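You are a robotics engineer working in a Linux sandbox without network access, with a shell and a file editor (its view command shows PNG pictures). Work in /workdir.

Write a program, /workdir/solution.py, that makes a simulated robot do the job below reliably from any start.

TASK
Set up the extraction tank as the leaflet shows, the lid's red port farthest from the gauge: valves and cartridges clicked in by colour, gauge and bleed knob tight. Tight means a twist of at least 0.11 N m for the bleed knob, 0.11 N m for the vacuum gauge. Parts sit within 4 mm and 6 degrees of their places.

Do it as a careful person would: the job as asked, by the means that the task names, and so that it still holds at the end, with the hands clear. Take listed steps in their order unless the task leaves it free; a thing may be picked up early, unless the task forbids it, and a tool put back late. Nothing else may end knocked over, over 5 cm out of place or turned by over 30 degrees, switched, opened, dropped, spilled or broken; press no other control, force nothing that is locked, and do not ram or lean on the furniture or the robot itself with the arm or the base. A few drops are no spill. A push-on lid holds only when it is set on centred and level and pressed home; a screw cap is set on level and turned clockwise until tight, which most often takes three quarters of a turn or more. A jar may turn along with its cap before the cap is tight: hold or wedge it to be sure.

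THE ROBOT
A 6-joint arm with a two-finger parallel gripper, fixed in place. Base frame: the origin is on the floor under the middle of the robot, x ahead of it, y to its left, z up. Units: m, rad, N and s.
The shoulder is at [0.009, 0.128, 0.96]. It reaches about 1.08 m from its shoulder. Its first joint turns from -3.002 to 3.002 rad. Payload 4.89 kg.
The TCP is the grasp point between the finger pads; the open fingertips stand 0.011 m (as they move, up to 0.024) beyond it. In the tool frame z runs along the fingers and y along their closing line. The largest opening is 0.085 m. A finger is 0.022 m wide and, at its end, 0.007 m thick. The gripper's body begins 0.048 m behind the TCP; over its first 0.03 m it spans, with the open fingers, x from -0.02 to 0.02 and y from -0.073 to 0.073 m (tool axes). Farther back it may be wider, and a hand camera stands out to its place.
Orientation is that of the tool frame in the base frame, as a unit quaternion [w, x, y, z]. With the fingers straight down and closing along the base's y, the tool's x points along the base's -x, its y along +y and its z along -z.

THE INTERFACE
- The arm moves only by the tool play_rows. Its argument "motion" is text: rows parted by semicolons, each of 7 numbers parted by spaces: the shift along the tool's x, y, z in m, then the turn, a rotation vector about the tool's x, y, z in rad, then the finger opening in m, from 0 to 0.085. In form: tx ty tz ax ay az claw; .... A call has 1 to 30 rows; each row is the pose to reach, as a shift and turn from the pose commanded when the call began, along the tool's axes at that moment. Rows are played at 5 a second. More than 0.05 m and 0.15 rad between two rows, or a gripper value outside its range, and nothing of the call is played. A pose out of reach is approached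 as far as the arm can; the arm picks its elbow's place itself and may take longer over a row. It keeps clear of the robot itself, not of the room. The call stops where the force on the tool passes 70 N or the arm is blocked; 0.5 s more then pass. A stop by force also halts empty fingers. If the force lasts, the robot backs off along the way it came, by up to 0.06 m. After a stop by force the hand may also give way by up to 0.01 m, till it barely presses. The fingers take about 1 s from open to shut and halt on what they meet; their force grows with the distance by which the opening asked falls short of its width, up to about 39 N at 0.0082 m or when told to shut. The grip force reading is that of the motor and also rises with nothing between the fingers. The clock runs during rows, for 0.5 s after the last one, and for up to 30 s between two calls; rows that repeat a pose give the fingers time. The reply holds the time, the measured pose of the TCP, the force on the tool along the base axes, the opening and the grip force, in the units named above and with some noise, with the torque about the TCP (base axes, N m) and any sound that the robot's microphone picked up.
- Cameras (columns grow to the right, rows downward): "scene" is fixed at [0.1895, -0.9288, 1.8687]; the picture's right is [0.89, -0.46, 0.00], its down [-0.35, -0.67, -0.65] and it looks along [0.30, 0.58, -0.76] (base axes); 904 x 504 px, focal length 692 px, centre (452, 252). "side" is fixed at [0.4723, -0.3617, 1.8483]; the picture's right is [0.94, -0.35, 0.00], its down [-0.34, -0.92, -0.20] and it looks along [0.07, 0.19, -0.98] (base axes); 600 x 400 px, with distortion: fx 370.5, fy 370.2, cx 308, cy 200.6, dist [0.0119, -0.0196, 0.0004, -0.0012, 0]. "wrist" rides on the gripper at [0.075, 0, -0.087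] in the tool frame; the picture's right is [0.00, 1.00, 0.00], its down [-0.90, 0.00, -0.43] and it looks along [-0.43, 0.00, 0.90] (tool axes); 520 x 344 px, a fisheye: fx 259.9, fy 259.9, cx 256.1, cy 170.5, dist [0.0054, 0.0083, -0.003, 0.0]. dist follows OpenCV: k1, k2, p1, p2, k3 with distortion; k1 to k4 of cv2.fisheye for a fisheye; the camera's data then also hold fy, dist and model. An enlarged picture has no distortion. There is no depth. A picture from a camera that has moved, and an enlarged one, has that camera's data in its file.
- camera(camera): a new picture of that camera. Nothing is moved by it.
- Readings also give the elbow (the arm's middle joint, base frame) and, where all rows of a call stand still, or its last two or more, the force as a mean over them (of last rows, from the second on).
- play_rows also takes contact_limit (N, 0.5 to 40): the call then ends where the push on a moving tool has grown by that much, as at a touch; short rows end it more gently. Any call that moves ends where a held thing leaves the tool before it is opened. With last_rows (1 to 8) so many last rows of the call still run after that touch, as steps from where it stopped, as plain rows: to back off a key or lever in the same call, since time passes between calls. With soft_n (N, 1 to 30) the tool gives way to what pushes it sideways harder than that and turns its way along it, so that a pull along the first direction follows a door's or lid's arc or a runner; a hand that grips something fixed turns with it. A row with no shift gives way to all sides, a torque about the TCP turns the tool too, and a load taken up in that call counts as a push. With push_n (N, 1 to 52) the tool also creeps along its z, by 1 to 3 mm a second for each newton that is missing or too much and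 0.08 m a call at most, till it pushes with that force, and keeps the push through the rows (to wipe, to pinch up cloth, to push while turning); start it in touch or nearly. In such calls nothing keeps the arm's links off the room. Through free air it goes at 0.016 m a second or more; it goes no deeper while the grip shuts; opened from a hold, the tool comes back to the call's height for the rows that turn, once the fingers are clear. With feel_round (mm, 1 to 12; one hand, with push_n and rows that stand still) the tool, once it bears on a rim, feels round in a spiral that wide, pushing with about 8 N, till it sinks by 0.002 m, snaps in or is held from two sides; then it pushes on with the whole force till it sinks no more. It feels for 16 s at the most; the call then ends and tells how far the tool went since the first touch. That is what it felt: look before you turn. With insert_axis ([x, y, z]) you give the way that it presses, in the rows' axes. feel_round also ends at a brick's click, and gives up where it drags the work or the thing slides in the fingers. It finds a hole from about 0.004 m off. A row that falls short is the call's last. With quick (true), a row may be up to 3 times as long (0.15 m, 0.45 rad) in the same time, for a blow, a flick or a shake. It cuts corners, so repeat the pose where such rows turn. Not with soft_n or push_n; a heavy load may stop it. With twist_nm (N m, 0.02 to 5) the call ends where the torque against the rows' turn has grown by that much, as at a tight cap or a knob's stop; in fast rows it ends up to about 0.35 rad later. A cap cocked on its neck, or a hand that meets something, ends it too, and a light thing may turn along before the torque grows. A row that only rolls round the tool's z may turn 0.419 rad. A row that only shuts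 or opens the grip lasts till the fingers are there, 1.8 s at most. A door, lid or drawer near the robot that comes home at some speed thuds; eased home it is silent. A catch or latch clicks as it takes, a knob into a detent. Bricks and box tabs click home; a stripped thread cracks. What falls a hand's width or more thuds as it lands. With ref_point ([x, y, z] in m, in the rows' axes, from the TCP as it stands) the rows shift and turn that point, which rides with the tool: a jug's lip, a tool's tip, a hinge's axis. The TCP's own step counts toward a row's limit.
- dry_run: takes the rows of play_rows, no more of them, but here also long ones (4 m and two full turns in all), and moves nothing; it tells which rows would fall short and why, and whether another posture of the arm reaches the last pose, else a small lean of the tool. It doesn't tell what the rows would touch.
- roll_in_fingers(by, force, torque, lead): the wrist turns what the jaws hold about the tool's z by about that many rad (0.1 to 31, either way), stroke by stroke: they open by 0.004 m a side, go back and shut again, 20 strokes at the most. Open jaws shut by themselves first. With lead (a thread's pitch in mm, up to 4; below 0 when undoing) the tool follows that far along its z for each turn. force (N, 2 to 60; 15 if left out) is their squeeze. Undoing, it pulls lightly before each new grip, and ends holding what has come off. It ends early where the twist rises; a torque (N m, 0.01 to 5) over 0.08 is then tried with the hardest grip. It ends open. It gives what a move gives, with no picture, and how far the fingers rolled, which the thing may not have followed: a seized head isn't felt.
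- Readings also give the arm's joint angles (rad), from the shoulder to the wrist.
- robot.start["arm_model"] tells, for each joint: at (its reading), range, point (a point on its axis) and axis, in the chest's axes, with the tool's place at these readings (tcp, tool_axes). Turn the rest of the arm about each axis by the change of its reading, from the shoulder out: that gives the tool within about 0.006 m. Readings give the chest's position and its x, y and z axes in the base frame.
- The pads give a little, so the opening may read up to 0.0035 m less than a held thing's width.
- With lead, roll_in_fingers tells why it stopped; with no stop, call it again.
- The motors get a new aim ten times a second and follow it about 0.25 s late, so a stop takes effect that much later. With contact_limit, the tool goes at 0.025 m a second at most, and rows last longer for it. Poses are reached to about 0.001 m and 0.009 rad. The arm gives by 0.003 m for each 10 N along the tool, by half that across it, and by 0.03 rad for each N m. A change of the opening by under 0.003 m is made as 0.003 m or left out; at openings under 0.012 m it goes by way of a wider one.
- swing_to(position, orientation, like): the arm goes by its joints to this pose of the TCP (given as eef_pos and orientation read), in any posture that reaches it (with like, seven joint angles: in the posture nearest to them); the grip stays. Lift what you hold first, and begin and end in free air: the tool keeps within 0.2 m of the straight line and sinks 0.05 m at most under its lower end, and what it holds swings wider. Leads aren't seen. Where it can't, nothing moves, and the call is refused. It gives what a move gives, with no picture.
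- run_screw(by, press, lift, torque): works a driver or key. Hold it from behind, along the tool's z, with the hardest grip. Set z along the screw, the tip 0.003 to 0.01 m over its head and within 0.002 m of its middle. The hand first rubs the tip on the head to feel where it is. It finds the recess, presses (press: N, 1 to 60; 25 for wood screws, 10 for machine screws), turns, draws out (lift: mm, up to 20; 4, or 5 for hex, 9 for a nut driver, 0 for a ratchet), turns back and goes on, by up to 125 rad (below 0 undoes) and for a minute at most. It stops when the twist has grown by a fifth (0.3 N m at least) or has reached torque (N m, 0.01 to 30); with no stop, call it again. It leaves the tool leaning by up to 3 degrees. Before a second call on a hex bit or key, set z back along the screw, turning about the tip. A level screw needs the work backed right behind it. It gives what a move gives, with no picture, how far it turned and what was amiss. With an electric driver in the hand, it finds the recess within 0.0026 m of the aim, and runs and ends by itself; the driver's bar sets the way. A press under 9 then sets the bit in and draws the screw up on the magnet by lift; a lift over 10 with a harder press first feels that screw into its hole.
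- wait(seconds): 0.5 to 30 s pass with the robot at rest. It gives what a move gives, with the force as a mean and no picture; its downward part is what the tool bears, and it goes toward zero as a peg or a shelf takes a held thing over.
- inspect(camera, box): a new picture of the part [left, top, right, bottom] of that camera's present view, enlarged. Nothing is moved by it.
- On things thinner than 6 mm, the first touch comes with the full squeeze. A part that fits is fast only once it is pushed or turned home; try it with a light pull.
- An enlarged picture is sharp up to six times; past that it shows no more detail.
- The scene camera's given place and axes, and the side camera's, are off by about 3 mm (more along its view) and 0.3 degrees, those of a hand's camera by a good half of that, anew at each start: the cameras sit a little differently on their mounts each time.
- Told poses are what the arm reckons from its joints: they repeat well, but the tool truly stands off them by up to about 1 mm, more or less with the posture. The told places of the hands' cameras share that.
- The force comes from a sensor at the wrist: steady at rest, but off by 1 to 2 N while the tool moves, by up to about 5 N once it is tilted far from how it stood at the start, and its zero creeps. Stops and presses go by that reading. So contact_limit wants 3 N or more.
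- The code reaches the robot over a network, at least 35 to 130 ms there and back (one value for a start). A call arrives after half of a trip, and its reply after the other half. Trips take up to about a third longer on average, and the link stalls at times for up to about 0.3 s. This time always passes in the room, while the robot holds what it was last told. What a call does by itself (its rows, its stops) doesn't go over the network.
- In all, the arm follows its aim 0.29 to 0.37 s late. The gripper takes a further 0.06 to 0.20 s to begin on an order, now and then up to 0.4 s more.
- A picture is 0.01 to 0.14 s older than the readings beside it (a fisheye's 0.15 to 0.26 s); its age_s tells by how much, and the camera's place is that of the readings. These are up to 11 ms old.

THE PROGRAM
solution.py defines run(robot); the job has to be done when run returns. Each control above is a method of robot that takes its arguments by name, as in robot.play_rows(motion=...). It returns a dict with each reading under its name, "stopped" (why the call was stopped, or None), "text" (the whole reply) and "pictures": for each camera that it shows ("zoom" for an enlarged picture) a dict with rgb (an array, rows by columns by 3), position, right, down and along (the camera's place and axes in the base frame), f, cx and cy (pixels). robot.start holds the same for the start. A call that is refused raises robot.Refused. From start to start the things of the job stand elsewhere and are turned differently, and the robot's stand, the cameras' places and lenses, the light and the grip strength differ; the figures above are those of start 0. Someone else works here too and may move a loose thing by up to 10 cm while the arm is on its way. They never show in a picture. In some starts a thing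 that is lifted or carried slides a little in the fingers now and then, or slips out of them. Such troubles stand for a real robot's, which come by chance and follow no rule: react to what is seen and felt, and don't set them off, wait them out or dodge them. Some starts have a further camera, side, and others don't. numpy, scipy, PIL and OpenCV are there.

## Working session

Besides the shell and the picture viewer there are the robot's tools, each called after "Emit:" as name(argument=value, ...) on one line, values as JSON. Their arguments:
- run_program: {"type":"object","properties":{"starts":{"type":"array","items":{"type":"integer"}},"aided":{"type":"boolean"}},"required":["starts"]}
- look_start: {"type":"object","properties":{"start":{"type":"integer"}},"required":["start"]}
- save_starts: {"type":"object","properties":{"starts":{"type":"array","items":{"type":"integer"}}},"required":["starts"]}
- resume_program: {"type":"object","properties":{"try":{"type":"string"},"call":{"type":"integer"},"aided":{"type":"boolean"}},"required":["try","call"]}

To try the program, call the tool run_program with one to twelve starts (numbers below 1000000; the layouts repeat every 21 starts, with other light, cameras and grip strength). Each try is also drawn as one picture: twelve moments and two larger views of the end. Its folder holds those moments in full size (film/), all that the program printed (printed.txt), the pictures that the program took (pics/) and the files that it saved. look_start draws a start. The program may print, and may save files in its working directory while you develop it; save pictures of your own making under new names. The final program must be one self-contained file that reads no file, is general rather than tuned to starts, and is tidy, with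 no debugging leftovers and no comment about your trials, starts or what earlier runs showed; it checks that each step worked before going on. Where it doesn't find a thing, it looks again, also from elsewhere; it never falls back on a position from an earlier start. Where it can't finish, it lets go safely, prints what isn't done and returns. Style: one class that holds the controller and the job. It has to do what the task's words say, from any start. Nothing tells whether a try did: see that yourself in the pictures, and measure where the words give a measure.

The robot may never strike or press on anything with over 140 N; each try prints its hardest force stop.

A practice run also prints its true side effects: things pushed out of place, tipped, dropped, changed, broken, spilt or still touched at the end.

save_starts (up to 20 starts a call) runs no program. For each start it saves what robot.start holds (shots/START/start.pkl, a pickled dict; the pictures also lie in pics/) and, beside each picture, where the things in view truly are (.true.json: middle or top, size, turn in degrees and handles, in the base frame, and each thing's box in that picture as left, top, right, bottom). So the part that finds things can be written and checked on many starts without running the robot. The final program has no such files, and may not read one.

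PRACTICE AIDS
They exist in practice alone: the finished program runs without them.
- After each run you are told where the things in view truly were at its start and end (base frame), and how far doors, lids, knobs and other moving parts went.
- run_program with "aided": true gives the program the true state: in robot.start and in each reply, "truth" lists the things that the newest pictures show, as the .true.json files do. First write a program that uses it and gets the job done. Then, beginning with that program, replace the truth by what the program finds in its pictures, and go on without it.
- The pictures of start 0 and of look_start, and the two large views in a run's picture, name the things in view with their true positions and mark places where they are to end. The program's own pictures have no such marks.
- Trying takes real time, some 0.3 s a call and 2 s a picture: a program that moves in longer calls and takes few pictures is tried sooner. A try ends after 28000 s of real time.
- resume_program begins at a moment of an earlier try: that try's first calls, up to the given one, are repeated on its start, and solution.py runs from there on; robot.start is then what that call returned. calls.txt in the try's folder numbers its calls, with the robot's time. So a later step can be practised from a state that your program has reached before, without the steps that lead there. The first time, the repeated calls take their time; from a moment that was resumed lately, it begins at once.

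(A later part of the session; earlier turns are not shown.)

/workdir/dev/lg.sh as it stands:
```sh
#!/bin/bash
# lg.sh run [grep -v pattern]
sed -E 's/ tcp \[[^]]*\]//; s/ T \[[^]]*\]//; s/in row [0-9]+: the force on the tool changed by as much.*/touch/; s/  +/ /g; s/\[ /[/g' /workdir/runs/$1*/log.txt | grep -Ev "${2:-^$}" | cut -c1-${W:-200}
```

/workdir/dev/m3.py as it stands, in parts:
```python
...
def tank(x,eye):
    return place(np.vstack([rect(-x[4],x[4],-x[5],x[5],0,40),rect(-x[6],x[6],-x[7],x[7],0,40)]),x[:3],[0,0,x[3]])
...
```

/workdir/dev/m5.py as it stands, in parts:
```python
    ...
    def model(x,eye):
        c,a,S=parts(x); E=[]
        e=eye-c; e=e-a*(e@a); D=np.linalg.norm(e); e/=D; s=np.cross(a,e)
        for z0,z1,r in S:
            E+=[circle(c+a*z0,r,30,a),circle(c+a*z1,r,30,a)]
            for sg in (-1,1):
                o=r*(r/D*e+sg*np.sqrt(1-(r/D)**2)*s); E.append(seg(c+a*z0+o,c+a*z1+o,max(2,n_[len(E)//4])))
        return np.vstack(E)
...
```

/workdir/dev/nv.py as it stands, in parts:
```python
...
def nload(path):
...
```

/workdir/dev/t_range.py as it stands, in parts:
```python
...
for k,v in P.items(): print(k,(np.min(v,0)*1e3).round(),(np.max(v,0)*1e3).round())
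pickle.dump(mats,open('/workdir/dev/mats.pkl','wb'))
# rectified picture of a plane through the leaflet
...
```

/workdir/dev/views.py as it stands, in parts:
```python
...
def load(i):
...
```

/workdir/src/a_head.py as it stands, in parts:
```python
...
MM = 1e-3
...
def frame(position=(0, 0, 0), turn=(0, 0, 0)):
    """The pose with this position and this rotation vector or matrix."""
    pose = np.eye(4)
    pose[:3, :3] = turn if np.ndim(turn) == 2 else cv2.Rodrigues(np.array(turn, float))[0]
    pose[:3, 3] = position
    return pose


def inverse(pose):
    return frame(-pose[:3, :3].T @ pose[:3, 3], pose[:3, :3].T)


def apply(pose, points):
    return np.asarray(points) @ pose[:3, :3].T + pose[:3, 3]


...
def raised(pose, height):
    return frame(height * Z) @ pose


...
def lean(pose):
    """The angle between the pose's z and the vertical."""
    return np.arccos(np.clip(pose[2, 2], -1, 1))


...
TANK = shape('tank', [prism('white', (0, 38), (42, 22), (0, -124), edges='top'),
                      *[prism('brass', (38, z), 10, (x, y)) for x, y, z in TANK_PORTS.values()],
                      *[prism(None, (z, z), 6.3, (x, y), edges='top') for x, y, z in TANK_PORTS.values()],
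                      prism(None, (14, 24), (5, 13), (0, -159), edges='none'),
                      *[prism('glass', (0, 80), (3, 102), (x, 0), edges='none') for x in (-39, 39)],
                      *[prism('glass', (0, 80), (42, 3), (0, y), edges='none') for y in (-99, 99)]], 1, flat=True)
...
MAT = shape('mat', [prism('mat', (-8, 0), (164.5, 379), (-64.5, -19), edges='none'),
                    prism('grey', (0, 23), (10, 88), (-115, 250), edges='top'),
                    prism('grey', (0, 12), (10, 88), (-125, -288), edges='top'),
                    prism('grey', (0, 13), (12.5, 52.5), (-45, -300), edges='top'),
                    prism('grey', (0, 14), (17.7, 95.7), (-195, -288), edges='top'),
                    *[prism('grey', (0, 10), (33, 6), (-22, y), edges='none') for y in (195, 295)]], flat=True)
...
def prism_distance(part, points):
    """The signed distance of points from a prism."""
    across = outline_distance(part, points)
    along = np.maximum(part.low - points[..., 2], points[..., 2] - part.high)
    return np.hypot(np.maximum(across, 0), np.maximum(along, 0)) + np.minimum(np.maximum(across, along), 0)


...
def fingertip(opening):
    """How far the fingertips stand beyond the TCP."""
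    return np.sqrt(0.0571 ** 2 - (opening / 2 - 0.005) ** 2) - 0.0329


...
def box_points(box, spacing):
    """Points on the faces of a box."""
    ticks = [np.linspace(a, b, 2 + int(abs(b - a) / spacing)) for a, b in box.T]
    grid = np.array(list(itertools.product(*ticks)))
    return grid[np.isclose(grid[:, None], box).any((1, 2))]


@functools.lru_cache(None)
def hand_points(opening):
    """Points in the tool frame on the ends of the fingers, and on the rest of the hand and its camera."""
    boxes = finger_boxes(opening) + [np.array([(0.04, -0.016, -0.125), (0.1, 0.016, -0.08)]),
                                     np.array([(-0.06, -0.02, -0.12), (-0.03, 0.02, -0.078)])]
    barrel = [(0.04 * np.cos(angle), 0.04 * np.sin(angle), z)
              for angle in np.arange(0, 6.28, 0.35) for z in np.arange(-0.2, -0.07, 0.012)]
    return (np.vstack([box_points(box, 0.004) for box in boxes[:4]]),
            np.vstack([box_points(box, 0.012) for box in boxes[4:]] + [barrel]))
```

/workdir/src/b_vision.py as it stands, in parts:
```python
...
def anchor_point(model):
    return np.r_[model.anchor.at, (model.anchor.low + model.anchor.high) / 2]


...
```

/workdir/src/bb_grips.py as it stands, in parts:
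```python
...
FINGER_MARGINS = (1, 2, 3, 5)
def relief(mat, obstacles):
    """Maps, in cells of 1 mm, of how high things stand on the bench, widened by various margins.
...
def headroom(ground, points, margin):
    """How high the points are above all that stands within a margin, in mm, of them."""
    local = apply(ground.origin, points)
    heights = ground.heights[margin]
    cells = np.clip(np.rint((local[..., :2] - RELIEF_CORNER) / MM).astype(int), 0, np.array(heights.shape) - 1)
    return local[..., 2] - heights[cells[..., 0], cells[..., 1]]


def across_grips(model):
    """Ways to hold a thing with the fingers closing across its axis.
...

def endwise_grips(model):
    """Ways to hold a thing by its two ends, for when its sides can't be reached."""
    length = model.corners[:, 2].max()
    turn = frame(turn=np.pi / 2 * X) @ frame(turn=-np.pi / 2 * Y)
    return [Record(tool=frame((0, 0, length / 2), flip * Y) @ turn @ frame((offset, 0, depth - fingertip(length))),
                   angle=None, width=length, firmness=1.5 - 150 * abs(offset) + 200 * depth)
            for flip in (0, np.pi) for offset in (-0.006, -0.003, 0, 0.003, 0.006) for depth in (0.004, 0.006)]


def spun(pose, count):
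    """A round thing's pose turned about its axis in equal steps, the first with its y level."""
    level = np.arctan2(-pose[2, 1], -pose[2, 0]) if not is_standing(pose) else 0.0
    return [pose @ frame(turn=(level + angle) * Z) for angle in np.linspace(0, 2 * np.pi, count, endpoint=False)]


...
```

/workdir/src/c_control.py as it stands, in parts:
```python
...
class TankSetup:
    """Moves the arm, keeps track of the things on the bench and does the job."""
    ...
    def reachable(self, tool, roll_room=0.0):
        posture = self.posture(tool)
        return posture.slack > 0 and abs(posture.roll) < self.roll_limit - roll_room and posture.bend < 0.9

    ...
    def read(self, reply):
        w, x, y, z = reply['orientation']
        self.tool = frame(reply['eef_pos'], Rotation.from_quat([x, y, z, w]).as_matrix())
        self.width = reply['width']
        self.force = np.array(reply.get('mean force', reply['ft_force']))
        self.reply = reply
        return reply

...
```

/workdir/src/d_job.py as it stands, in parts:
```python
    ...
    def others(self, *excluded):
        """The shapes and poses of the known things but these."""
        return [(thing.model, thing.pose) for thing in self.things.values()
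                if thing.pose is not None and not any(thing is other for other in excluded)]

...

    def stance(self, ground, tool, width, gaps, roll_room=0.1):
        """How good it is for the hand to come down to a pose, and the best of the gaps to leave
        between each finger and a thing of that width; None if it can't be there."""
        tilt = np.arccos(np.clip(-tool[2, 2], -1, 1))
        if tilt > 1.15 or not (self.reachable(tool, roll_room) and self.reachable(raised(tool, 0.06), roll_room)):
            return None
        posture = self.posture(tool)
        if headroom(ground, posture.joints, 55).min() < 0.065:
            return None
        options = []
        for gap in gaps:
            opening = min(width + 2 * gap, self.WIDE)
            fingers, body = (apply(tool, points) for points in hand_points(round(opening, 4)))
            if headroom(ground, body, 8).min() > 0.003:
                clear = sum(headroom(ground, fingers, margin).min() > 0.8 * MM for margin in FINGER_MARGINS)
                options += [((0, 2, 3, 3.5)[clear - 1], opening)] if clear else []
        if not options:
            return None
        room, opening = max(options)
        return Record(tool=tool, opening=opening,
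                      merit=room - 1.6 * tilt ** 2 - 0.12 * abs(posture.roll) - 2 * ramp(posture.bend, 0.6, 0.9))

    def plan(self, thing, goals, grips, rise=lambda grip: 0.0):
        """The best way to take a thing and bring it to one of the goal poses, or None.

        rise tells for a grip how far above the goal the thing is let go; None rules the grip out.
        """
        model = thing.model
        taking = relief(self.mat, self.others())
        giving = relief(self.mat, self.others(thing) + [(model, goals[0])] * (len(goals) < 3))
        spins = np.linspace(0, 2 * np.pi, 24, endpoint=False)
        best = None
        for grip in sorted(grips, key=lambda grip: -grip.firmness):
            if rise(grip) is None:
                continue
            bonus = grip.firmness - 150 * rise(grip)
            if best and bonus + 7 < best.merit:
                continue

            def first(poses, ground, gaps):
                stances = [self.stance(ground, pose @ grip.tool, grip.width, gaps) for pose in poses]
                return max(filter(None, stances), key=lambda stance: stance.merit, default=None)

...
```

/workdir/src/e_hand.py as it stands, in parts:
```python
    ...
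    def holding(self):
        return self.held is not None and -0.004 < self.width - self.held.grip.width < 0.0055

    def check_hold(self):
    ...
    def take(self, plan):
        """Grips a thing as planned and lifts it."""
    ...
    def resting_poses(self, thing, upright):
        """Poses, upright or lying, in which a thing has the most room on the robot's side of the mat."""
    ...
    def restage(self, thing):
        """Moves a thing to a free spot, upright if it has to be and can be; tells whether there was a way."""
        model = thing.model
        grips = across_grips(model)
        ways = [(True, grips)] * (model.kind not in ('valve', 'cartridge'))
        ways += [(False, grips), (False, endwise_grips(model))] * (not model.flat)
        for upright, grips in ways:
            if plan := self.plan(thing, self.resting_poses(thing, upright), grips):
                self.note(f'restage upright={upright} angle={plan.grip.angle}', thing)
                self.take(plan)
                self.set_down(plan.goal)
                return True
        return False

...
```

```bash
cd /workdir && W=220 dev/lg.sh 021 "late|closed| push |follow" | tail -70; ls runs/021_start0 | tail -50
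```

```text
[673|333] plan angle=0 firm=4.8 foot=43.0 rise=0.0 merit=11.2 open=38.0 vial 2 w 29.5 F [0.2 -0.8 -0.8] 
[693|346] in hand vial 2 at [795.4 -183.4 822.1] tilt 1.1 q 0.73 moved [0.1 0.1 0.7] [-0.8 -0.5 -0. ] | err [1.4 0.6 0.1] tilt 1 (22)
[699|351] lowered 0.8 vial 2 w 20.2 F [0.8 -1. -0.3] touch
[708|359] confirm vial holder at [795.1 -151.9 790.2] tilt 0.2 q 0.85 moved [1.8 -1.4 0.8] [4.000e-01 1.000e-01 -1.795e+02] | err [1.1 0.1 1.2] tilt 0 (24)
[708|359] confirm vial 2 at [795.6 -183.7 787.1] tilt 1.7 q 0.50 moved [-0.3 -0.2 -0.1] [-1.4 0.7 -0. ] | err [1.6 0.3 0.1] tilt 0 (25)
== checkpoint 359 before vial 3
[719|368] examine vial 3 at [687.6 -315.4 776.3] tilt 0.0 q 0.44 | err [0.6 -0.4 0.3] tilt 0 (26)
mouth [np.float64(0.39), 0.0]
[719|368] plan angle=0 firm=5.0 foot=36.0 rise=0.0 merit=11.4 open=38.0 vial 3 w 29.9 F [0.2 -0.6 0.2] 
[739|381] in hand vial 3 at [796.7 -119.6 822.6] tilt 1.6 q 0.82 moved [0.9 0.5 0.3] [0.4 -1.1 0. ] | err [0.7 0.4 0.6] tilt 1 (28)
[746|386] lowered -0.2 vial 3 w 20.2 F [0.7 -0.5 0.3] touch
[755|394] confirm vial holder at [795.8 -152.2 790.3] tilt 0.3 q 0.92 moved [2.3 -1.5 0.9] [0.3 0.4 -179.8] | err [0.8 -0.2 1.3] tilt 0 (30)
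[755|394] confirm vial 3 at [795.9 -120.4 787.3] tilt 0.9 q 0.49 moved [-0.2 0.2 -0.2] [0.8 -0.9 0. ] | err [0.9 -0.4 0.3] tilt 0 (31)
== checkpoint 394 before vial 4
[766|403] examine vial 4 at [616.6 -221.5 776.3] tilt 0.0 q 0.43 | err [0.6 -0.5 0.3] tilt 0 (32)
mouth [np.float64(0.18), 0.0]
[766|403] plan angle=0 firm=5.0 foot=36.0 rise=0.0 merit=11.4 open=38.0 vial 4 w 29.5 F [0.7 -0.5 -0.2] 
[786|416] in hand vial 4 at [796. -79.6 823.1] tilt 0.5 q 0.71 moved [0.6 0.2 -0.2] [-0.2 -0.4 -0. ] | err [1. -0.6 0.1] tilt 0 (34)
[792|421] lowered -0.2 vial 4 w 20.2 F [-0.1 0.5 0.4] touch
[802|429] confirm vial holder at [795.8 -152.3 790.3] tilt 0.4 q 0.91 moved [2.4 -1.5 0.8] [0.2 0.7 -179.8] | err [0.8 -0.3 1.3] tilt 0 (36)
[802|429] confirm vial 4 at [795.7 -79.6 787.1] tilt 0.1 q 0.80 moved [-0.1 -0.7 -0.7] [0.5 -0.1 0. ] | err [0.7 0.4 0.1] tilt 0 (37)
== checkpoint 429 before lid
[814|438] examine lid at [768. 99.7 775. ] tilt 0.3 q 0.93 | err [1. -0.3 -1. ] tilt 0 (38)
[814|438] plan angle=0 firm=5.0 foot=1.0 rise=0.0 merit=11.5 open=33.6 lid w 29.5 F [0.5 -0.5 -0.7] 
[833|451] in hand lid at [792.8 -150.1 864.3] tilt 0.6 q 0.81 moved [0.2 0.9 0.6] [-0.2 0.4 0.1] | err [0.8 0.9 -0.7] tilt 0 (40)
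[839|456] lowered 1.0 lid w 15.5 F [0.9 0.1 -0.6] touch
[848|464] confirm lid at [792.8 -151.7 841.1] tilt 0.1 q 0.96 moved [-0.4 -0.4 0.6] [-0.2 0.1 0.2] | err [0.8 0.3 -0.9] tilt 0 (42)
== checkpoint 464 before red valve
[859|473] examine red valve at [646.1 59.1 757.3] tilt 93.7 q 0.88 | err [1.1 0.1 0.3] tilt 94 (43)
[859|473] restage upright=False angle=None red valve w 25.9 F [0.4 -0.4 0.1] 
[886|486] in hand red valve at [643.2 -150.7 773.5] tilt 88.4 q 0.89 moved [0.5 -0.2 0. ] [0.1 1.8 -0. ] | err [1.2 0.3 0.5] tilt 89 (45)
[891|491] lowered -0.9 red valve w 36.0 F [1.1 -0.6 0.4] touch
[906|502] examine red valve at [641.1 -152.2 757.5] tilt 94.4 q 0.88 | err [1.1 -0.2 0.5] tilt 94 (46)
[906|502] plan angle=-45 firm=5.0 foot=13.5 rise=8.0 merit=8.0 open=34.7 red valve w 46.1 F [0.8 -0.5 0.3] 
[930|515] in hand red valve at [792.9 -78.7 872.2] tilt 0.7 q 0.87 moved [-0. 0.4 0.1] [-0.1 0.5 -0. ] | err [0.9 0.3 -0.8] tilt 2 (48)
[936|520] lowered 12.4 red valve w 16.9 F [0.2 0.1 1.6] touch
[947|528] press touch 14.2 red valve w 0.0 F [1.2 -0.9 1.1] touch
[949|529] press 8 12.7 red valve w 0.0 F [1.2 0.8 6.5] 
[952|530] press 16 4.3 red valve w 0.0 F [1. 2.1 11.3] 
 call 531 play_rows: heard: snap
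[954|531] press 24 -1.1 red valve w 0.0 F [-0.2 4.1 20.5] heard: snap
[956|532] press 32 -1.2 red valve w 0.0 F [-2. 5.1 30.9] 
[958|533] press 40 -1.3 red valve w 0.0 F [-2.6 5.1 39. ] 
[960|534] press 50 -1.4 red valve w 0.0 F [-4.7 5.6 48.7] 
[969|541] confirm red valve at [792.9 -80.4 836.7] tilt 0.1 q 0.90 moved [-0. -0.3 -0.3] [0.1 -0. -0. ] | err [0.9 -0.4 0.7] tilt 1 (50)
== checkpoint 541 before yellow valve
[981|550] examine yellow valve at [703.9 166.6 757.5] tilt 93.4 q 0.72 | err [0.9 -0.4 0.5] tilt 93 (51)
[998|559] examine blue valve at [678.1 125.6 768.8] tilt 0.0 q 0.91 | err [1.1 -0.4 0.8] tilt 0 (52)
[998|559] restage upright=False angle=0.6544984694978736 blue valve w 0.0 F [0.2 -0.8 0.3] 
[1025|568] TROUBLE the blue valve did not come up w 20.5 F [0.6 1.2 -0.1] touch
[1050|585] examine yellow valve at [703.7 166.6 757.7] tilt 94.1 q 0.68 | err [0.7 -0.4 0.7] tilt 93 (55)
[1067|594] examine blue valve at [678. 125.8 768.6] tilt 0.0 q 0.85 | err [1. -0.2 0.6] tilt 0 (56)
[1067|594] restage upright=False angle=0.6544984694978736 blue valve w 27.4 F [0.6 -0.7 0.4] 
[1094|604] TROUBLE the blue valve did not come up w 20.5 F [-0.2 0. -0.3] touch
[1119|621] examine yellow valve at [703.8 166.4 757.5] tilt 93.7 q 0.71 | err [0.8 -0.6 0.5] tilt 93 (59)
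[1136|630] examine blue valve at [677.9 125.7 768.4] tilt 0.0 q 0.90 | err [0.9 -0.3 0.4] tilt 0 (60)
[1136|630] restage upright=False angle=0.6544984694978736 blue valve w 27.4 F [0.2 -0.3 0.4] 
[1163|640] TROUBLE the blue valve did not come up w 20.5 F [1.1 -0.9 0.3] touch
[1188|657] examine yellow valve at [703.6 166.6 757.9] tilt 93.7 q 0.71 | err [0.6 -0.4 0.9] tilt 93 (63)
[1205|666] examine blue valve at [677.9 125.7 768.7] tilt 0.0 q 0.89 | err [0.9 -0.3 0.7] tilt 0 (64)
[1205|666] restage upright=False angle=0.6544984694978736 blue valve w 27.4 F [0.5 -0.2 0.6] 
[1229|673] TROUBLE the blue valve did not come up w 20.5 F [-0.3 0.5 0.3] touch
[1254|690] examine yellow valve at [703.7 166.5 757.7] tilt 93.9 q 0.71 | err [0.7 -0.5 0.7] tilt 93 (67)
[1270|699] examine blue valve at [677.9 125.5 768.6] tilt 0.0 q 0.89 | err [0.9 -0.5 0.6] tilt 0 (68)
[1270|699] restage upright=False angle=0.6544984694978736 blue valve w 27.4 F [-0.2 -0.5 -0.2] 
[1297|709] TROUBLE the blue valve did not come up w 20.5 F [0.4 0.3 0. ] touch
[1322|726] examine yellow valve at [703.2 166.6 758.4] tilt 94.1 q 0.70 | err [0.2 -0.4 1.4] tilt 93 (71)
[1338|735] examine blue valve at [677.7 125.6 768.6] tilt 0.0 q 0.89 | err [0.7 -0.4 0.6] tilt 0 (72)
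[1338|735] restage upright=False angle=0.6544984694978736 blue valve w 27.4 F [0.8 -0.5 0.4] 
[1365|745] TROUBLE the blue valve did not come up w 20.5 F [0.9 -0.8 -0.9] touch
n050_confirm_redvalve.pkl
n051_examine_yellowvalve.jpg
n051_examine_yellowvalve.pkl
n052_examine_bluevalve.jpg
n052_examine_bluevalve.pkl
n053_late_bluevalve.jpg
n053_late_bluevalve.pkl
n054_follow_lid.jpg
n054_follow_lid.pkl
n055_examine_yellowvalve.jpg
n055_examine_yellowvalve.pkl
n056_examine_bluevalve.jpg
n056_examine_bluevalve.pkl
n057_late_bluevalve.jpg
n057_late_bluevalve.pkl
n058_follow_lid.jpg
n058_follow_lid.pkl
n059_examine_yellowvalve.jpg
n059_examine_yellowvalve.pkl
n060_examine_bluevalve.jpg
n060_examine_bluevalve.pkl
n061_late_bluevalve.jpg
n061_late_bluevalve.pkl
n062_follow_lid.jpg
n062_follow_lid.pkl
n063_examine_yellowvalve.jpg
n063_examine_yellowvalve.pkl
n064_examine_bluevalve.jpg
n064_examine_bluevalve.pkl
n065_late_bluevalve.jpg
n065_late_bluevalve.pkl
n066_follow_lid.jpg
n066_follow_lid.pkl
n067_examine_yellowvalve.jpg
n067_examine_yellowvalve.pkl
n068_examine_bluevalve.jpg
n068_examine_bluevalve.pkl
n069_late_bluevalve.jpg
n069_late_bluevalve.pkl
n070_follow_lid.jpg
n070_follow_lid.pkl
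n071_examine_yellowvalve.jpg
n071_examine_yellowvalve.pkl
n072_examine_bluevalve.jpg
n072_examine_bluevalve.pkl
n073_late_bluevalve.jpg
n073_late_bluevalve.pkl
pics
printed.txt
solution.py
```

View /workdir/start0/pics/000_side.png

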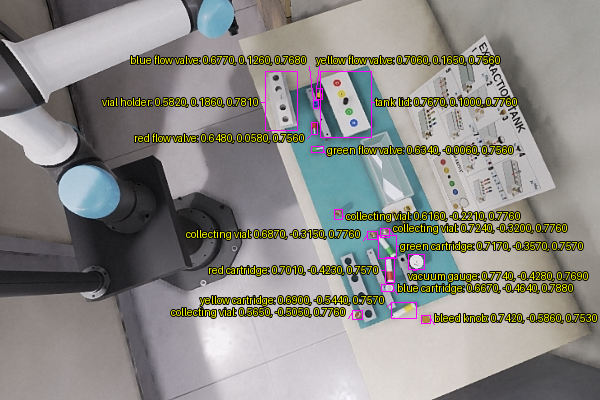

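View /workdir/runs/021_start0/n051_examine_yellowvalve.jpg

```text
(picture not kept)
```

```bash
cd /workdir && cat dev/t_plan.py; cat dev/t_det.py; ls dev shots | head -80
```

```text
from views import *
import os
class R:
    def __init__(s,i): s.start=pickle.load(open(f'/workdir/shots/{i}/start.pkl','rb'))
def scene(i):
    job=TankSetup(R(i)); f=f'/workdir/dev/poses{i}.pkl'
    c,tank,mat=pickle.load(open(f'/workdir/dev/cal{i}.pkl','rb')); job.mat=mat; job.tank.pose=tank; job.tank.placed=True
    if not os.path.exists(f):
        _,vs=load(i)
        for v in vs: v.camera=v.told@c
        job.survey(vs[:12]); pickle.dump({n:t.pose for n,t in job.things.items()},open(f,'wb'))
    for n,p in pickle.load(open(f,'rb')).items(): job.things[n].pose=p
    return job
def show(i,th,p,t):
    d=np.degrees
    if p is None: print(i,th.name,'tilt',round(d(lean(th.pose))),'NO PLAN',round(t,1)); return
    print(i,th.name,'tilt',round(d(lean(th.pose))),'beta',round(d(p.grip.angle)),'firm %.1f'%p.grip.firmness,'take %.1f lean %d gap %.1f'%(p.take.merit,180-d(lean(p.take.tool)),(p.take.opening-p.grip.width)*500),'give %.1f lean %d'%(p.give.merit,180-d(lean(p.give.tool))),'rise %.1f'%(p.rise*1e3),'t %.1f'%t)
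if __name__=='__main__':
  for i in map(int,sys.argv[1:]):
    job=scene(i); T=job.tank.pose
    steps=[(n,[T@frame(np.array(p)*MM-0.005*Z)]) for n,p in TANK_PORTS.items()]
    steps+=[('vial holder',[T@frame(0.028*Z,a*Z) for a in (0,np.pi)])]
    steps+=[(f'vial {k+1}',[T@frame((0,y*MM,0.009))]) for k,y in enumerate(LID_PORTS.values())]
    steps+=[('lid',[T@frame(0.09*Z)])]
    steps+=[(f'{c} valve',[T@frame((0,y*MM,0.07))]) for c,y in LID_PORTS.items()]
    steps+=[(f'{c} cartridge',[T@frame((0,y*MM,0.097))]) for c,y in LID_PORTS.items()]
    for n,goals in steps:
        th=job.things[n]; t=time.time(); g=across_grips(th.model)
        rise=(lambda g: r if (r:=max(0.022-g.foot,0))<0.0101 else None) if 'valve' in n else (lambda g:0.0)
        if n in TANK_PORTS: g=[x for x in g if x.angle==0]
        p=job.plan(th,goals,g,rise); show(i,th,p,time.time()-t)
        th.pose=goals[0]; th.placed=True
from views import *
def tname(n):
    if n.startswith('vial ') and n!='vial holder': return 'collecting vial'
    return {'lid':'tank lid'}.get(n,n.replace(' valve',' flow valve'))
class R:
    def __init__(s,i): s.start=pickle.load(open(f'/workdir/shots/{i}/start.pkl','rb'))
def report(i,name,model,pose,q,dt):
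    if pose is None: print(i,name,'NONE'); return
    c=apply(pose,model.middle); Q.append('%s%d'%(model.kind[:2],q*100))
    T=min([t for t in truth(i) if t['name']==tname(name)],key=lambda t:np.linalg.norm(c-t['centre']))
    e=(c-T['centre'])*1e3; tl=np.degrees(lean(pose))
    bad=np.linalg.norm(e)>4.5 or abs(tl-T.get('tilt',0))>6 
    if bad or VERB: print(i,name,'err',e.round(1),'tilt',round(tl),T.get('tilt'),'q',round(q,2),'t',round(dt,1),'BAD' if bad else '')
Q=[]
VERB='-v' in sys.argv
for i in [int(a) for a in sys.argv[1:] if a[0]!='-'] or (0,1,2,3,5,7,10,14,15,17):
    mat,vs=load(i); job=TankSetup(R(i)); t0=time.time()
    sv=vs[:12]
    tank,q=settle(TANK,mat,best_views(TANK,mat,sv,4))
    T=Record(model=TANK,pose=tank); 
    c=fit_camera([T],vs[12:],frame(),(5,4,3,2,1.5,1,0.7,0.5)); c1=np.r_[c[:3,3],rotation_vector(c)]; y1=np.degrees(heading(T.pose))
    for v in vs: v.camera=v.told@c
    c=fit_camera([T],vs,c,(1.5,1,0.7,0.5,0.4)); c2=np.r_[c[:3,3],rotation_vector(c)]; y2=np.degrees(heading(T.pose))
    M=Record(model=MAT,pose=fit_edges(MAT,T.pose,sv,[0.003,0.003,0.003,1e-4,1e-4,0.02],(4,3,2,1.5,1)))
    c=fit_camera([T,M],vs,c,(1.5,1,0.7,0.5,0.4)); tank,mat=T.pose,M.pose; tot=np.r_[c[:3,3],rotation_vector(c)]
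    if '-c' in sys.argv: print(i,'mat',(mat[:3,3]*1e3).round(1),round(np.degrees(heading(mat)),2),'tank',(tank[:3,3]*1e3).round(1),np.round([y1,y2,np.degrees(heading(tank))],2),'cal',(c1*1e3).round(1),(c2*1e3).round(1),(tot*1e3).round(1))
    if '-c' in sys.argv: continue
    for v in sv: blank(v,v.unclaimed,TANK,tank); blank(v,v.unclaimed,LEAFLET,mat@LEAFLET_PLACE)
    pickle.dump((c,tank,mat),open(f'/workdir/dev/cal{i}.pkl','wb'))
    region=(mat,(-0.3,-0.56),(0.16,0.48))
    loose=[t for t in job.things.values() if t.name!='tank']
    identify(loose,sv,region)
    for th in loose: report(i,th.name,th.model,th.pose,getattr(th,'quality',0),0)
    print(i,'time',round(time.time()-t0),'q',' '.join(Q)); Q.clear()
    ims=[]
    for v in sv:
        im=u8(v).copy(); draw(im,v,MAT,mat,(255,255,0))
        for th in job.things.values():
            if th.pose is not None: draw(im,v,th.model,th.pose)
        ims.append(im)
    sheet(ims,f'/workdir/pics/det{i}.png',4,520)
dev:
base.py
both.sh
build.py
cal0.pkl
cal1.pkl
cal10.pkl
cal14.pkl
cal15.pkl
cal17.pkl
cal2.pkl
cal3.pkl
cal5.npy
cal5.pkl
cal7.pkl
collect.py
crops.py
dbg.py
lg.sh
m1.py
m2.py
m3.py
m4.py
m5.py
mats.pkl
meas.py
mont.py
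notes.py
nv.py
poses1.pkl
t_cal.py
t_det.py
t_mat.py
t_mat2.py
t_plan.py
t_range.py
views.py
x1.py
x2.py

shots:
0
1
10
11
12
13
14
15
16
17
18
19
2
3
4
5
6
7
8
9
```

```bash
cd /workdir && cat dev/views.py; ls shots/0 shots/0/pics; python3 - <<'E'
import json,glob
f=glob.glob('/workdir/shots/0/pics/*scene*.true.json')[0]
d=json.load(open(f))
d=d if isinstance(d,list) else d.get('things',d)
for t in d: print(t)
E
```

```text
import sys,pickle,glob,json,time; sys.path.insert(0,'/workdir')
from solution import *
def load(i):
    f=sorted(glob.glob(f'/workdir/runs/*_start{i}/views.pkl'))[-1]
    d=pickle.load(open(f,'rb')); out=[]
    for v in d['views']:
        c=v['told']
        w=make_view(dict(rgb=v['rgb'],position=c[:3,3],right=c[:3,0],down=c[:3,1],along=c[:3,2],f=v['f'],cx=v['centre'][0]+.5,cy=v['centre'][1]+.5),v['pixel']*v['f'])
        w.clear=v['clear']; w.tool=v['tool']; w.inner=cv2.erode(w.clear,np.ones((9,9),np.uint8),borderValue=0); w.unclaimed=w.clear.copy()
        out.append(w)
    return d['mat'],out
def truth(i):
    return json.load(open(f'/workdir/shots/{i%21}/pics/000_scene.true.json'))['things']
def sheet(ims,out,cols,size):
    ims=[cv2.resize(im,(size,size),interpolation=cv2.INTER_AREA) for im in ims]
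    while len(ims)%cols: ims.append(0*ims[0])
    cv2.imwrite(out,np.vstack([np.hstack(ims[k:k+cols]) for k in range(0,len(ims),cols)])[...,::-1])
def u8(v): return (v.rgb*255).astype(np.uint8)
def draw(im,v,model,pose,col=(255,0,255)):
    e=visible_edges(model,apply(inverse(pose),v.camera[:3,3]),1.5*MM)
    for p in project(v,apply(pose,e[:,:3])):
        x,y=np.round(p).astype(int)
        if 0<=x<im.shape[1] and 0<=y<im.shape[0]: im[y,x]=col
if __name__=='__main__':
    mat,vs=load(int(sys.argv[1]))
    ims=[]
    for v in vs:
        im=u8(v).copy(); cs=cv2.findContours(1-v.clear,cv2.RETR_EXTERNAL,cv2.CHAIN_APPROX_SIMPLE)[0]; cv2.drawContours(im,cs,-1,(255,0,0),1); ims.append(im)
        print(im.shape,round(v.f),v.told[:3,3].round(3))
    sheet(ims,'/workdir/pics/v.png',4,380)
shots/0:
pics
start.pkl

shots/0/pics:
000_scene.json
000_scene.png
000_scene.true.json
000_side.json
000_side.png
000_side.true.json
000_wrist.json
000_wrist.png
000_wrist.true.json
{'name': 'vial holder', 'centre': [0.582, 0.186, 0.781], 'size': [0.186, 0.066, 0.066], 'yaw': -97.0, 'tilt': 0, 'foot_top_z': [0.748, 0.814], 'box': [356, 151, 406, 215]}
{'name': 'collecting vial', 'centre': [0.724, -0.32, 0.776], 'size': [0.02, 0.02, 0.056], 'yaw': 90.0, 'tilt': 0, 'foot_top_z': [0.748, 0.804], 'box': [546, 298, 559, 323]}
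{'name': 'collecting vial', 'centre': [0.616, -0.221, 0.776], 'size': [0.02, 0.02, 0.056], 'yaw': 28.0, 'tilt': 0, 'foot_top_z': [0.748, 0.804], 'box': [473, 283, 484, 308]}
{'name': 'collecting vial', 'centre': [0.687, -0.315, 0.776], 'size': [0.02, 0.02, 0.056], 'yaw': -139.0, 'tilt': 0, 'foot_top_z': [0.748, 0.804], 'box': [528, 304, 541, 329]}
{'name': 'collecting vial', 'centre': [0.565, -0.505, 0.776], 'size': [0.02, 0.02, 0.056], 'yaw': 5.0, 'tilt': 0, 'foot_top_z': [0.748, 0.804], 'box': [526, 411, 540, 437]}
{'name': 'tank lid', 'centre': [0.767, 0.1, 0.776], 'size': [0.208, 0.088, 0.04], 'yaw': -90.0, 'tilt': 0, 'foot_top_z': [0.756, 0.796], 'box': [431, 142, 508, 212]}
{'name': 'red flow valve', 'centre': [0.648, 0.058, 0.756], 'size': [0.017, 0.017, 0.036], 'yaw': -120.0, 'tilt': 90, 'foot_top_z': [0.748, 0.765], 'box': [425, 199, 434, 213]}
{'name': 'red cartridge', 'centre': [0.701, -0.423, 0.757], 'size': [0.02, 0.02, 0.074], 'yaw': 72.0, 'tilt': 88, 'foot_top_z': [0.745, 0.768], 'box': [563, 345, 582, 382]}
{'name': 'yellow flow valve', 'centre': [0.706, 0.165, 0.756], 'size': [0.017, 0.017, 0.036], 'yaw': 77.0, 'tilt': 90, 'foot_top_z': [0.748, 0.765], 'box': [428, 164, 436, 178]}
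{'name': 'yellow cartridge', 'centre': [0.69, -0.544, 0.757], 'size': [0.02, 0.02, 0.074], 'yaw': -172.0, 'tilt': 88, 'foot_top_z': [0.745, 0.768], 'box': [588, 400, 624, 429]}
{'name': 'green flow valve', 'centre': [0.634, -0.006, 0.756], 'size': [0.017, 0.017, 0.036], 'yaw': 4.0, 'tilt': 90, 'foot_top_z': [0.748, 0.765], 'box': [429, 225, 446, 234]}
{'name': 'green cartridge', 'centre': [0.717, -0.357, 0.757], 'size': [0.02, 0.02, 0.074], 'yaw': 105.0, 'tilt': 88, 'foot_top_z': [0.745, 0.768], 'box': [544, 320, 577, 348]}
{'name': 'blue flow valve', 'centre': [0.677, 0.126, 0.768], 'size': [0.017, 0.017, 0.036], 'yaw': -90.0, 'tilt': 0, 'foot_top_z': [0.75, 0.786], 'box': [425, 172, 432, 183]}
{'name': 'blue cartridge', 'centre': [0.667, -0.464, 0.788], 'size': [0.02, 0.02, 0.074], 'yaw': -90.0, 'tilt': 0, 'foot_top_z': [0.751, 0.825], 'box': [564, 362, 579, 389]}
{'name': 'bleed knob', 'centre': [0.742, -0.586, 0.753], 'size': [0.022, 0.022, 0.026], 'yaw': 162.0, 'tilt': 0, 'foot_top_z': [0.74, 0.766], 'box': [637, 416, 651, 431]}
{'name': 'vacuum gauge', 'centre': [0.774, -0.428, 0.769], 'size': [0.042, 0.042, 0.042], 'yaw': -36.0, 'tilt': 0, 'foot_top_z': [0.748, 0.79], 'box': [595, 329, 619, 353]}
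```

```bash
cd /workdir && python3 - <<'E'
import re
def sub(f,a,b):
    s=open(f).read(); assert s.count(a)==1,(f,a,s.count(a)); open(f,'w').write(s.replace(a,b))
s=open('src/bb_grips.py').read()
i,j=s.index('def endwise_grips'),s.index('def spun')
s=s[:i]+'''def rough_grips(model):
    """Ways to pinch a lying thing from any side, good enough to carry it out of a tight spot."""
    surface = np.vstack([np.linspace(*np.split(part.corners, 2), 12).reshape(-1, 3) for part in model.prisms])
    middle = anchor_point(model) if model.kind == 'valve' else model.middle
    grips = []
    for roll, offset in itertools.product(np.radians(np.arange(0, 360, 15)), np.arange(-8, 9, 2) * MM):
        tool = frame(middle, -np.pi / 2 * Y) @ frame(turn=roll * Z) @ frame(offset * X)
        local = apply(inverse(tool), surface)
        across = local[np.abs(local[:, 0]) < 0.012, 1]
        width = np.ptp(across)
        grips.append(Record(tool=tool @ frame((0, across.min() + width / 2, 0.005 - fingertip(width))), angle=None,
                            width=width, firmness=2 + np.cos(4 * roll) - 200 * abs(offset)))
    return grips


'''+s[j:]
open('src/bb_grips.py','w').write(s)

sub('src/a_head.py','''@functools.lru_cache(None)
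def hand_points''','''@functools.lru_cache(None)
def gap_points(width):
    """Points in the tool frame round the space between the pads."""
    tip = fingertip(width)
    return box_points(np.array([(-0.011, -width / 2 - 0.003, tip - 0.02), (0.011, width / 2 + 0.003, tip)]), 0.004)


@functools.lru_cache(None)
def hand_points''')
s=open('src/d_job.py').read()
s=s.replace('''    def stance(self, ground, tool, width, gaps, roll_room=0.1):
        """How good it is for the hand to come down to a pose, and the best of the gaps to leave
        between each finger and a thing of that width; None if it can't be there."""
        tilt = np.arccos(np.clip(-tool[2, 2], -1, 1))
        if tilt > 1.15 or not (self.reachable(tool, roll_room) and self.reachable(raised(tool, 0.06), roll_room)):
            return None
''','''    def stance(self, ground, bare, tool, width, gaps):
        """How good it is for the hand to come down to a pose, and the best of the gaps to leave
        between each finger and a thing of that width; None if it can't be there.

        ground is the relief of the bench with the thing, and bare that without it.
        """
        tilt = np.arccos(np.clip(-tool[2, 2], -1, 1))
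        if tilt > 1.15 or headroom(bare, apply(tool, gap_points(round(width, 4))), 1).min() < 0.5 * MM:
            return None
        if not (self.reachable(tool, 0.1) and self.reachable(raised(tool, 0.06), 0.1)):
            return None
''')
s=s.replace('''        taking = relief(self.mat, self.others())
        giving = relief(self.mat, self.others(thing) + [(model, goals[0])] * (len(goals) < 3))
''','''        bare, taking = relief(self.mat, self.others(thing)), relief(self.mat, self.others())
        giving = relief(self.mat, self.others(thing) + [(model, goals[0])]) if len(goals) < 3 else bare
''')
s=s.replace("self.stance(ground, pose @ grip.tool, grip.width, gaps)","self.stance(ground, bare, pose @ grip.tool, grip.width, gaps)")
open('src/d_job.py','w').write(s)
sub('src/e_hand.py',"(False, endwise_grips(model))] * (not model.flat)","(False, rough_grips(model))] * (not model.flat)")
sub('src/e_hand.py',"""        return self.held is not None and -0.004 < self.width - self.held.grip.width < 0.0055
""","""        if self.held is None:
            return False
        least = 0.0025 if self.held.grip.angle is None else self.held.grip.width - 0.0035
        return least < self.width < self.held.grip.width + 0.0025
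""")
E
cat > dev/t_truth.py <<'E'
"""plans from true poses of the saved starts"""
import sys,json,time,pickle
exec(open('/workdir/dev/nv.py').read())
def log(*a): pass
TankSetup.note=lambda *a,**k: None
class R:
    def __init__(s,i): s.start=pickle.load(open(f'/workdir/shots/{i}/start.pkl','rb'))
def truth(i): return json.load(open(f'/workdir/shots/{i}/pics/000_scene.true.json'))['things']
E
python3 - <<'E'
exec(open('/workdir/dev/t_truth.py').read())
print(pickle.load(open('/workdir/dev/mats.pkl','rb')).keys() if isinstance(pickle.load(open('/workdir/dev/mats.pkl','rb')),dict) else 'list')
d=nload('021:51'); job=TankSetup(R(0)); job.mat=d.mat
for n,(p,pl) in d.things.items(): job.things[n].pose=p; job.things[n].placed=pl
for n,t in job.things.items():
    if t.pose is not None and not t.placed: print(n, np.degrees(np.arctan2(t.pose[1,2],t.pose[0,2])).round(), np.degrees(lean(t.pose)).round(), [ (x['yaw'],x['tilt']) for x in truth(0) if x['name']==n.replace(' valve',' flow valve')])
th=job.things['yellow valve']; th.pose=d.pose
t=time.time(); p=job.plan(th,job.resting_poses(th,False),rough_grips(th.model)); print(time.time()-t, p and (p.grip.width,p.grip.firmness,p.take.opening,p.take.merit,p.merit, inverse(job.mat)@p.take.tool))
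th=job.things['blue valve']
t=time.time(); p=job.plan(th,job.resting_poses(th,False),across_grips(th.model)); print(time.time()-t, p and (p.grip.angle,p.grip.width,p.grip.firmness,p.take.opening,p.take.merit,p.merit, inverse(job.mat)@p.take.tool))
E
```

```text
dict_keys([0, 1, 2, 3, 4, 5, 6, 7, 8, 9, 10, 11, 12, 13, 14, 15, 16, 17, 18, 19])
red cartridge -108.0 86.0 [(72.0, 88)]
yellow cartridge 8.0 88.0 [(-172.0, 88)]
green cartridge -75.0 88.0 [(105.0, 88)]
blue cartridge 123.0 0.0 [(-90.0, 0)]
yellow valve -118.0 94.0 [(77.0, 90)]
green valve 168.0 87.0 [(4.0, 90)]
blue valve 99.0 0.0 [(-90.0, 0)]
0.6467909812927246 None
2.131510019302368 (np.float64(0.5235987755982988), np.float64(0.0167), np.float64(3.5), np.float64(0.034699999999999995), np.float64(3.0595325904724042), np.float64(7.9245782187963485), array([[-0.87, -0.  ,  0.5 , -0.13],
       [-0.  ,  1.  ,  0.  ,  0.28],
       [-0.5 ,  0.  , -0.87,  0.05],
       [ 0.  ,  0.  ,  0.  ,  1.  ]]))
```

```bash
cd /workdir && python3 - <<'E'
exec(open('/workdir/dev/t_truth.py').read())
d=nload('021:51'); job=TankSetup(R(0)); job.mat=d.mat
for n,(p,pl) in d.things.items(): job.things[n].pose=p; job.things[n].placed=pl
th=job.things['yellow valve']; th.pose=d.pose
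bare,taking=relief(job.mat,job.others(th)),relief(job.mat,job.others())
print(inverse(job.mat)@th.pose*1000)
rows=[]
for k,g in enumerate(rough_grips(th.model)):
  for pose in spun(th.pose,2):
    tool=pose@g.tool
    if tool[2,2]>0: continue
    f,b=(apply(tool,p) for p in hand_points(round(g.width+0.005,4)))
    rows.append((k//9*15,k%9*2-8,round(g.width*1e3,1),round(1e3*headroom(bare,apply(tool,gap_points(round(g.width,4))),1).min(),1),round(1e3*headroom(taking,f,1).min(),1),round(1e3*headroom(bare,f,1).min(),1),round(1e3*headroom(taking,b,8).min(),1),job.reachable(tool,0.1)))
for r in rows:
    if r[5]>-8: print(r)
E
```

```text
[[  27.06  880.85 -472.62  -80.45]
 [  52.43 -473.39 -879.29  332.86]
 [-998.26   -0.99  -59.      9.33]
 [   0.      0.      0.   1000.  ]]
(60, -8, np.float64(36.6), np.float64(1.9), np.float64(2.2), np.float64(2.2), np.float64(-0.1), np.True_)
(60, -6, np.float64(36.6), np.float64(1.8), np.float64(2.1), np.float64(2.1), np.float64(-0.1), np.True_)
(60, -4, np.float64(36.6), np.float64(1.8), np.float64(2.1), np.float64(2.1), np.float64(-0.2), np.True_)
(75, -8, np.float64(37.6), np.float64(1.9), np.float64(2.2), np.float64(2.2), np.float64(-0.6), np.True_)
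(75, -6, np.float64(37.6), np.float64(1.9), np.float64(2.2), np.float64(2.2), np.float64(-0.7), np.True_)
(240, 4, np.float64(36.6), np.float64(1.8), np.float64(2.1), np.float64(2.1), np.float64(-0.2), np.False_)
(240, 6, np.float64(36.6), np.float64(1.8), np.float64(2.1), np.float64(2.1), np.float64(-0.1), np.False_)
(240, 8, np.float64(36.6), np.float64(1.9), np.float64(2.2), np.float64(2.2), np.float64(-0.1), np.False_)
(255, 6, np.float64(37.6), np.float64(1.9), np.float64(2.2), np.float64(2.2), np.float64(-0.7), np.False_)
(255, 8, np.float64(37.6), np.float64(1.9), np.float64(2.2), np.float64(2.2), np.float64(-0.6), np.False_)
```

```bash
cd /workdir && python3 - <<'E'
def sub(f,a,b):
    s=open(f).read(); assert s.count(a)==1,(f,a,s.count(a)); open(f,'w').write(s.replace(a,b))
sub('src/bb_grips.py','''    for roll, offset in itertools.product(np.radians(np.arange(0, 360, 15)), np.arange(-8, 9, 2) * MM):
''','''    for roll, offset, depth in itertools.product(np.radians(np.arange(0, 360, 15)), np.arange(-9, 10, 3) * MM,
                                                 (0.003, 0.005)):
''')
sub('src/bb_grips.py','''across.min() + width / 2, 0.005 - fingertip(width))), angle=None,
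                            width=width, firmness=2 + np.cos(4 * roll) - 200 * abs(offset)))''','''across.min() + width / 2, depth - fingertip(width))), angle=None,
                            width=width, firmness=np.cos(4 * roll) + 500 * depth - 200 * abs(offset)))''')
sub('src/d_job.py','''            if headroom(ground, body, 8).min() > 0.003:
                clear = sum(headroom(ground, fingers, margin).min() > 0.8 * MM for margin in FINGER_MARGINS)
                options += [((0, 2, 3, 3.5)[clear - 1], opening)] if clear else []
''','''            if roomy := sum(headroom(ground, body, margin).min() > 0.002 for margin in (5, 8)):
                clear = sum(headroom(ground, fingers, margin).min() > 0.8 * MM for margin in FINGER_MARGINS)
                options += [((0, 2, 3, 3.5)[clear - 1] + 2 * (roomy - 2), opening)] if clear else []
''')
E
cat > dev/t_rand.py <<'E'
exec(open('/workdir/dev/t_truth.py').read())
d=nload('021:51'); job=TankSetup(R(0)); job.mat=d.mat
job.tank.pose=d.tank; job.tank.placed=True
name=sys.argv[1]; th=job.things[name]; m=th.model
rng=np.random.default_rng(1)
surface = np.vstack([np.linspace(*np.split(part.corners, 2), 12).reshape(-1, 3) for part in m.prisms])
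obst=MAT.prisms[1:]+TANK.prisms
n=0; res={}
while n<int(sys.argv[2]):
    c=np.r_[rng.uniform(-0.23,0.08),rng.uniform(-0.39,0.35),m.grip[0]]
    pose=frame(c,rng.uniform(0,6.28)*Z)@frame(turn=np.pi/2*Y)@frame(-m.middle)
    P=apply(pose,surface); gap=min(prism_distance(o,P).min() for o in obst)
    if not 0.0002<gap<0.008 or (abs(c[0])<0.04 and abs(c[1])<0.1): continue
    n+=1; th.pose=job.mat@pose; t=time.time()
    goals=job.resting_poses(th,False)
    r='across' if job.plan(th,goals,across_grips(m)) else None
    if not r:
        p=job.plan(th,goals,rough_grips(m)); r='rough' if p else 'NONE'
        print(r,(c*1e3).round(),round(np.degrees(np.arctan2(pose[1,2],pose[0,2]))),round(gap*1e3,1),p and (round(p.grip.width*1e3),round(p.grip.firmness,1),round(p.take.merit,1)),round(time.time()-t,1))
    res[r]=res.get(r,0)+1
print(name,res)
E
python3 dev/t_rand.py 'red valve' 60 > /tmp/r1.txt & python3 dev/t_rand.py 'red cartridge' 40 > /tmp/r2.txt; wait; sed 's/np.float64//g' /tmp/r1.txt /tmp/r2.txt
```

```text
rough [-167. -196.    8.] -90 2.0 (36, (2.3), (2.9)) 1.9
rough [-141.  189.    8.] 90 7.5 (36, (3.5), (3.0)) 3.0
NONE [-64. -56.   8.] -16 2.0 None 1.7
rough [  44. -156.    8.] 8 3.3 (37, (2.0), (3.5)) 2.1
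rough [57. 71.  8.] 42 0.3 (22, (0.2), (1.4)) 2.9
NONE [64. 90.  8.] -150 1.8 None 1.9
NONE [ -10. -162.    8.] -175 3.2 None 3.6
rough [-181. -186.    8.] 151 0.3 (38, (1.8), (3.4)) 1.8
rough [-83. 202.   8.] -129 3.8 (37, (1.4), (3.0)) 3.2
rough [-141.  323.    8.] 95 7.6 (38, (3.0), (3.5)) 2.5
rough [ -65. -121.    8.] -42 4.2 (37, (0.8), (2.9)) 1.9
rough [-222. -266.    8.] -90 1.0 (36, (2.3), (2.9)) 2.0
rough [-62. -23.   8.] 74 6.9 (38, (2.0), (3.3)) 2.4
rough [-95. 207.   8.] 84 2.1 (36, (1.7), (3.0)) 1.6
rough [-34. 217.   8.] -24 0.5 (38, (1.2), (3.3)) 1.9
rough [ 59. -60.   8.] -97 6.8 (36, (1.9), (2.9)) 3.5
rough [-131.  156.    8.] 133 1.5 (36, (2.9), (3.4)) 1.9
rough [-61.  97.   8.] 41 1.0 (36, (1.9), (3.3)) 1.8
rough [-90. 224.   8.] -97 4.4 (36, (2.3), (3.5)) 2.6
rough [ -99. -239.    8.] 109 2.6 (38, (2.4), (2.9)) 1.7
rough [-87. 201.   8.] -124 1.0 (37, (0.8), (3.5)) 1.7
rough [-144. -220.    8.] -91 0.3 (36, (2.3), (2.9)) 1.6
rough [ -24. -278.    8.] -88 0.5 (36, (1.7), (2.9)) 1.7
rough [-58. 115.   8.] -77 4.3 (38, (2.0), (2.9)) 2.1
rough [-62.  83.   8.] -62 4.2 (37, (1.0), (3.4)) 2.0
rough [-222. -286.    8.] 107 1.6 (38, (1.8), (3.4)) 1.6
rough [-163. -339.    8.] -95 3.8 (36, (2.3), (2.9)) 2.2
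rough [ -59. -102.    8.] -123 4.6 (23, (0.3), (3.4)) 3.0
rough [  -6. -170.    8.] 170 2.1 (22, (0.2), (-0.2)) 2.0
NONE [  1. 111.   8.] 161 0.7 None 1.9
rough [-54. 282.   8.] -32 0.5 (38, (1.8), (3.3)) 1.6
rough [-143.  320.    8.] 72 4.0 (38, (3.0), (3.5)) 1.9
red valve {'across': 28, 'rough': 28, 'NONE': 4}
rough [-141.  189.    8.] 90 6.1 (74, (3.5), (3.0)) 2.9
rough [ 70. -51.   8.] -59 6.4 (63, (0.8), (3.4)) 3.3
rough [-80. -41.   8.] -46 4.9 (43, (1.5), (2.9)) 2.3
rough [ 59. -60.   8.] -97 2.7 (74, (1.9), (2.9)) 2.4
rough [-61.  97.   8.] 41 1.6 (74, (1.9), (2.8)) 1.8
rough [-90. 224.   8.] -97 0.3 (74, (2.3), (3.0)) 2.1
rough [-80. -58.   8.] 53 7.4 (65, (2.0), (3.5)) 1.9
rough [78. 85.  8.] 140 1.4 (65, (2.0), (3.4)) 2.1
rough [-163. -339.    8.] -95 0.4 (74, (2.3), (2.9)) 1.9
rough [-60.  89.   8.] -101 7.3 (74, (2.9), (2.9)) 2.4
red cartridge {'across': 30, 'rough': 10}
```

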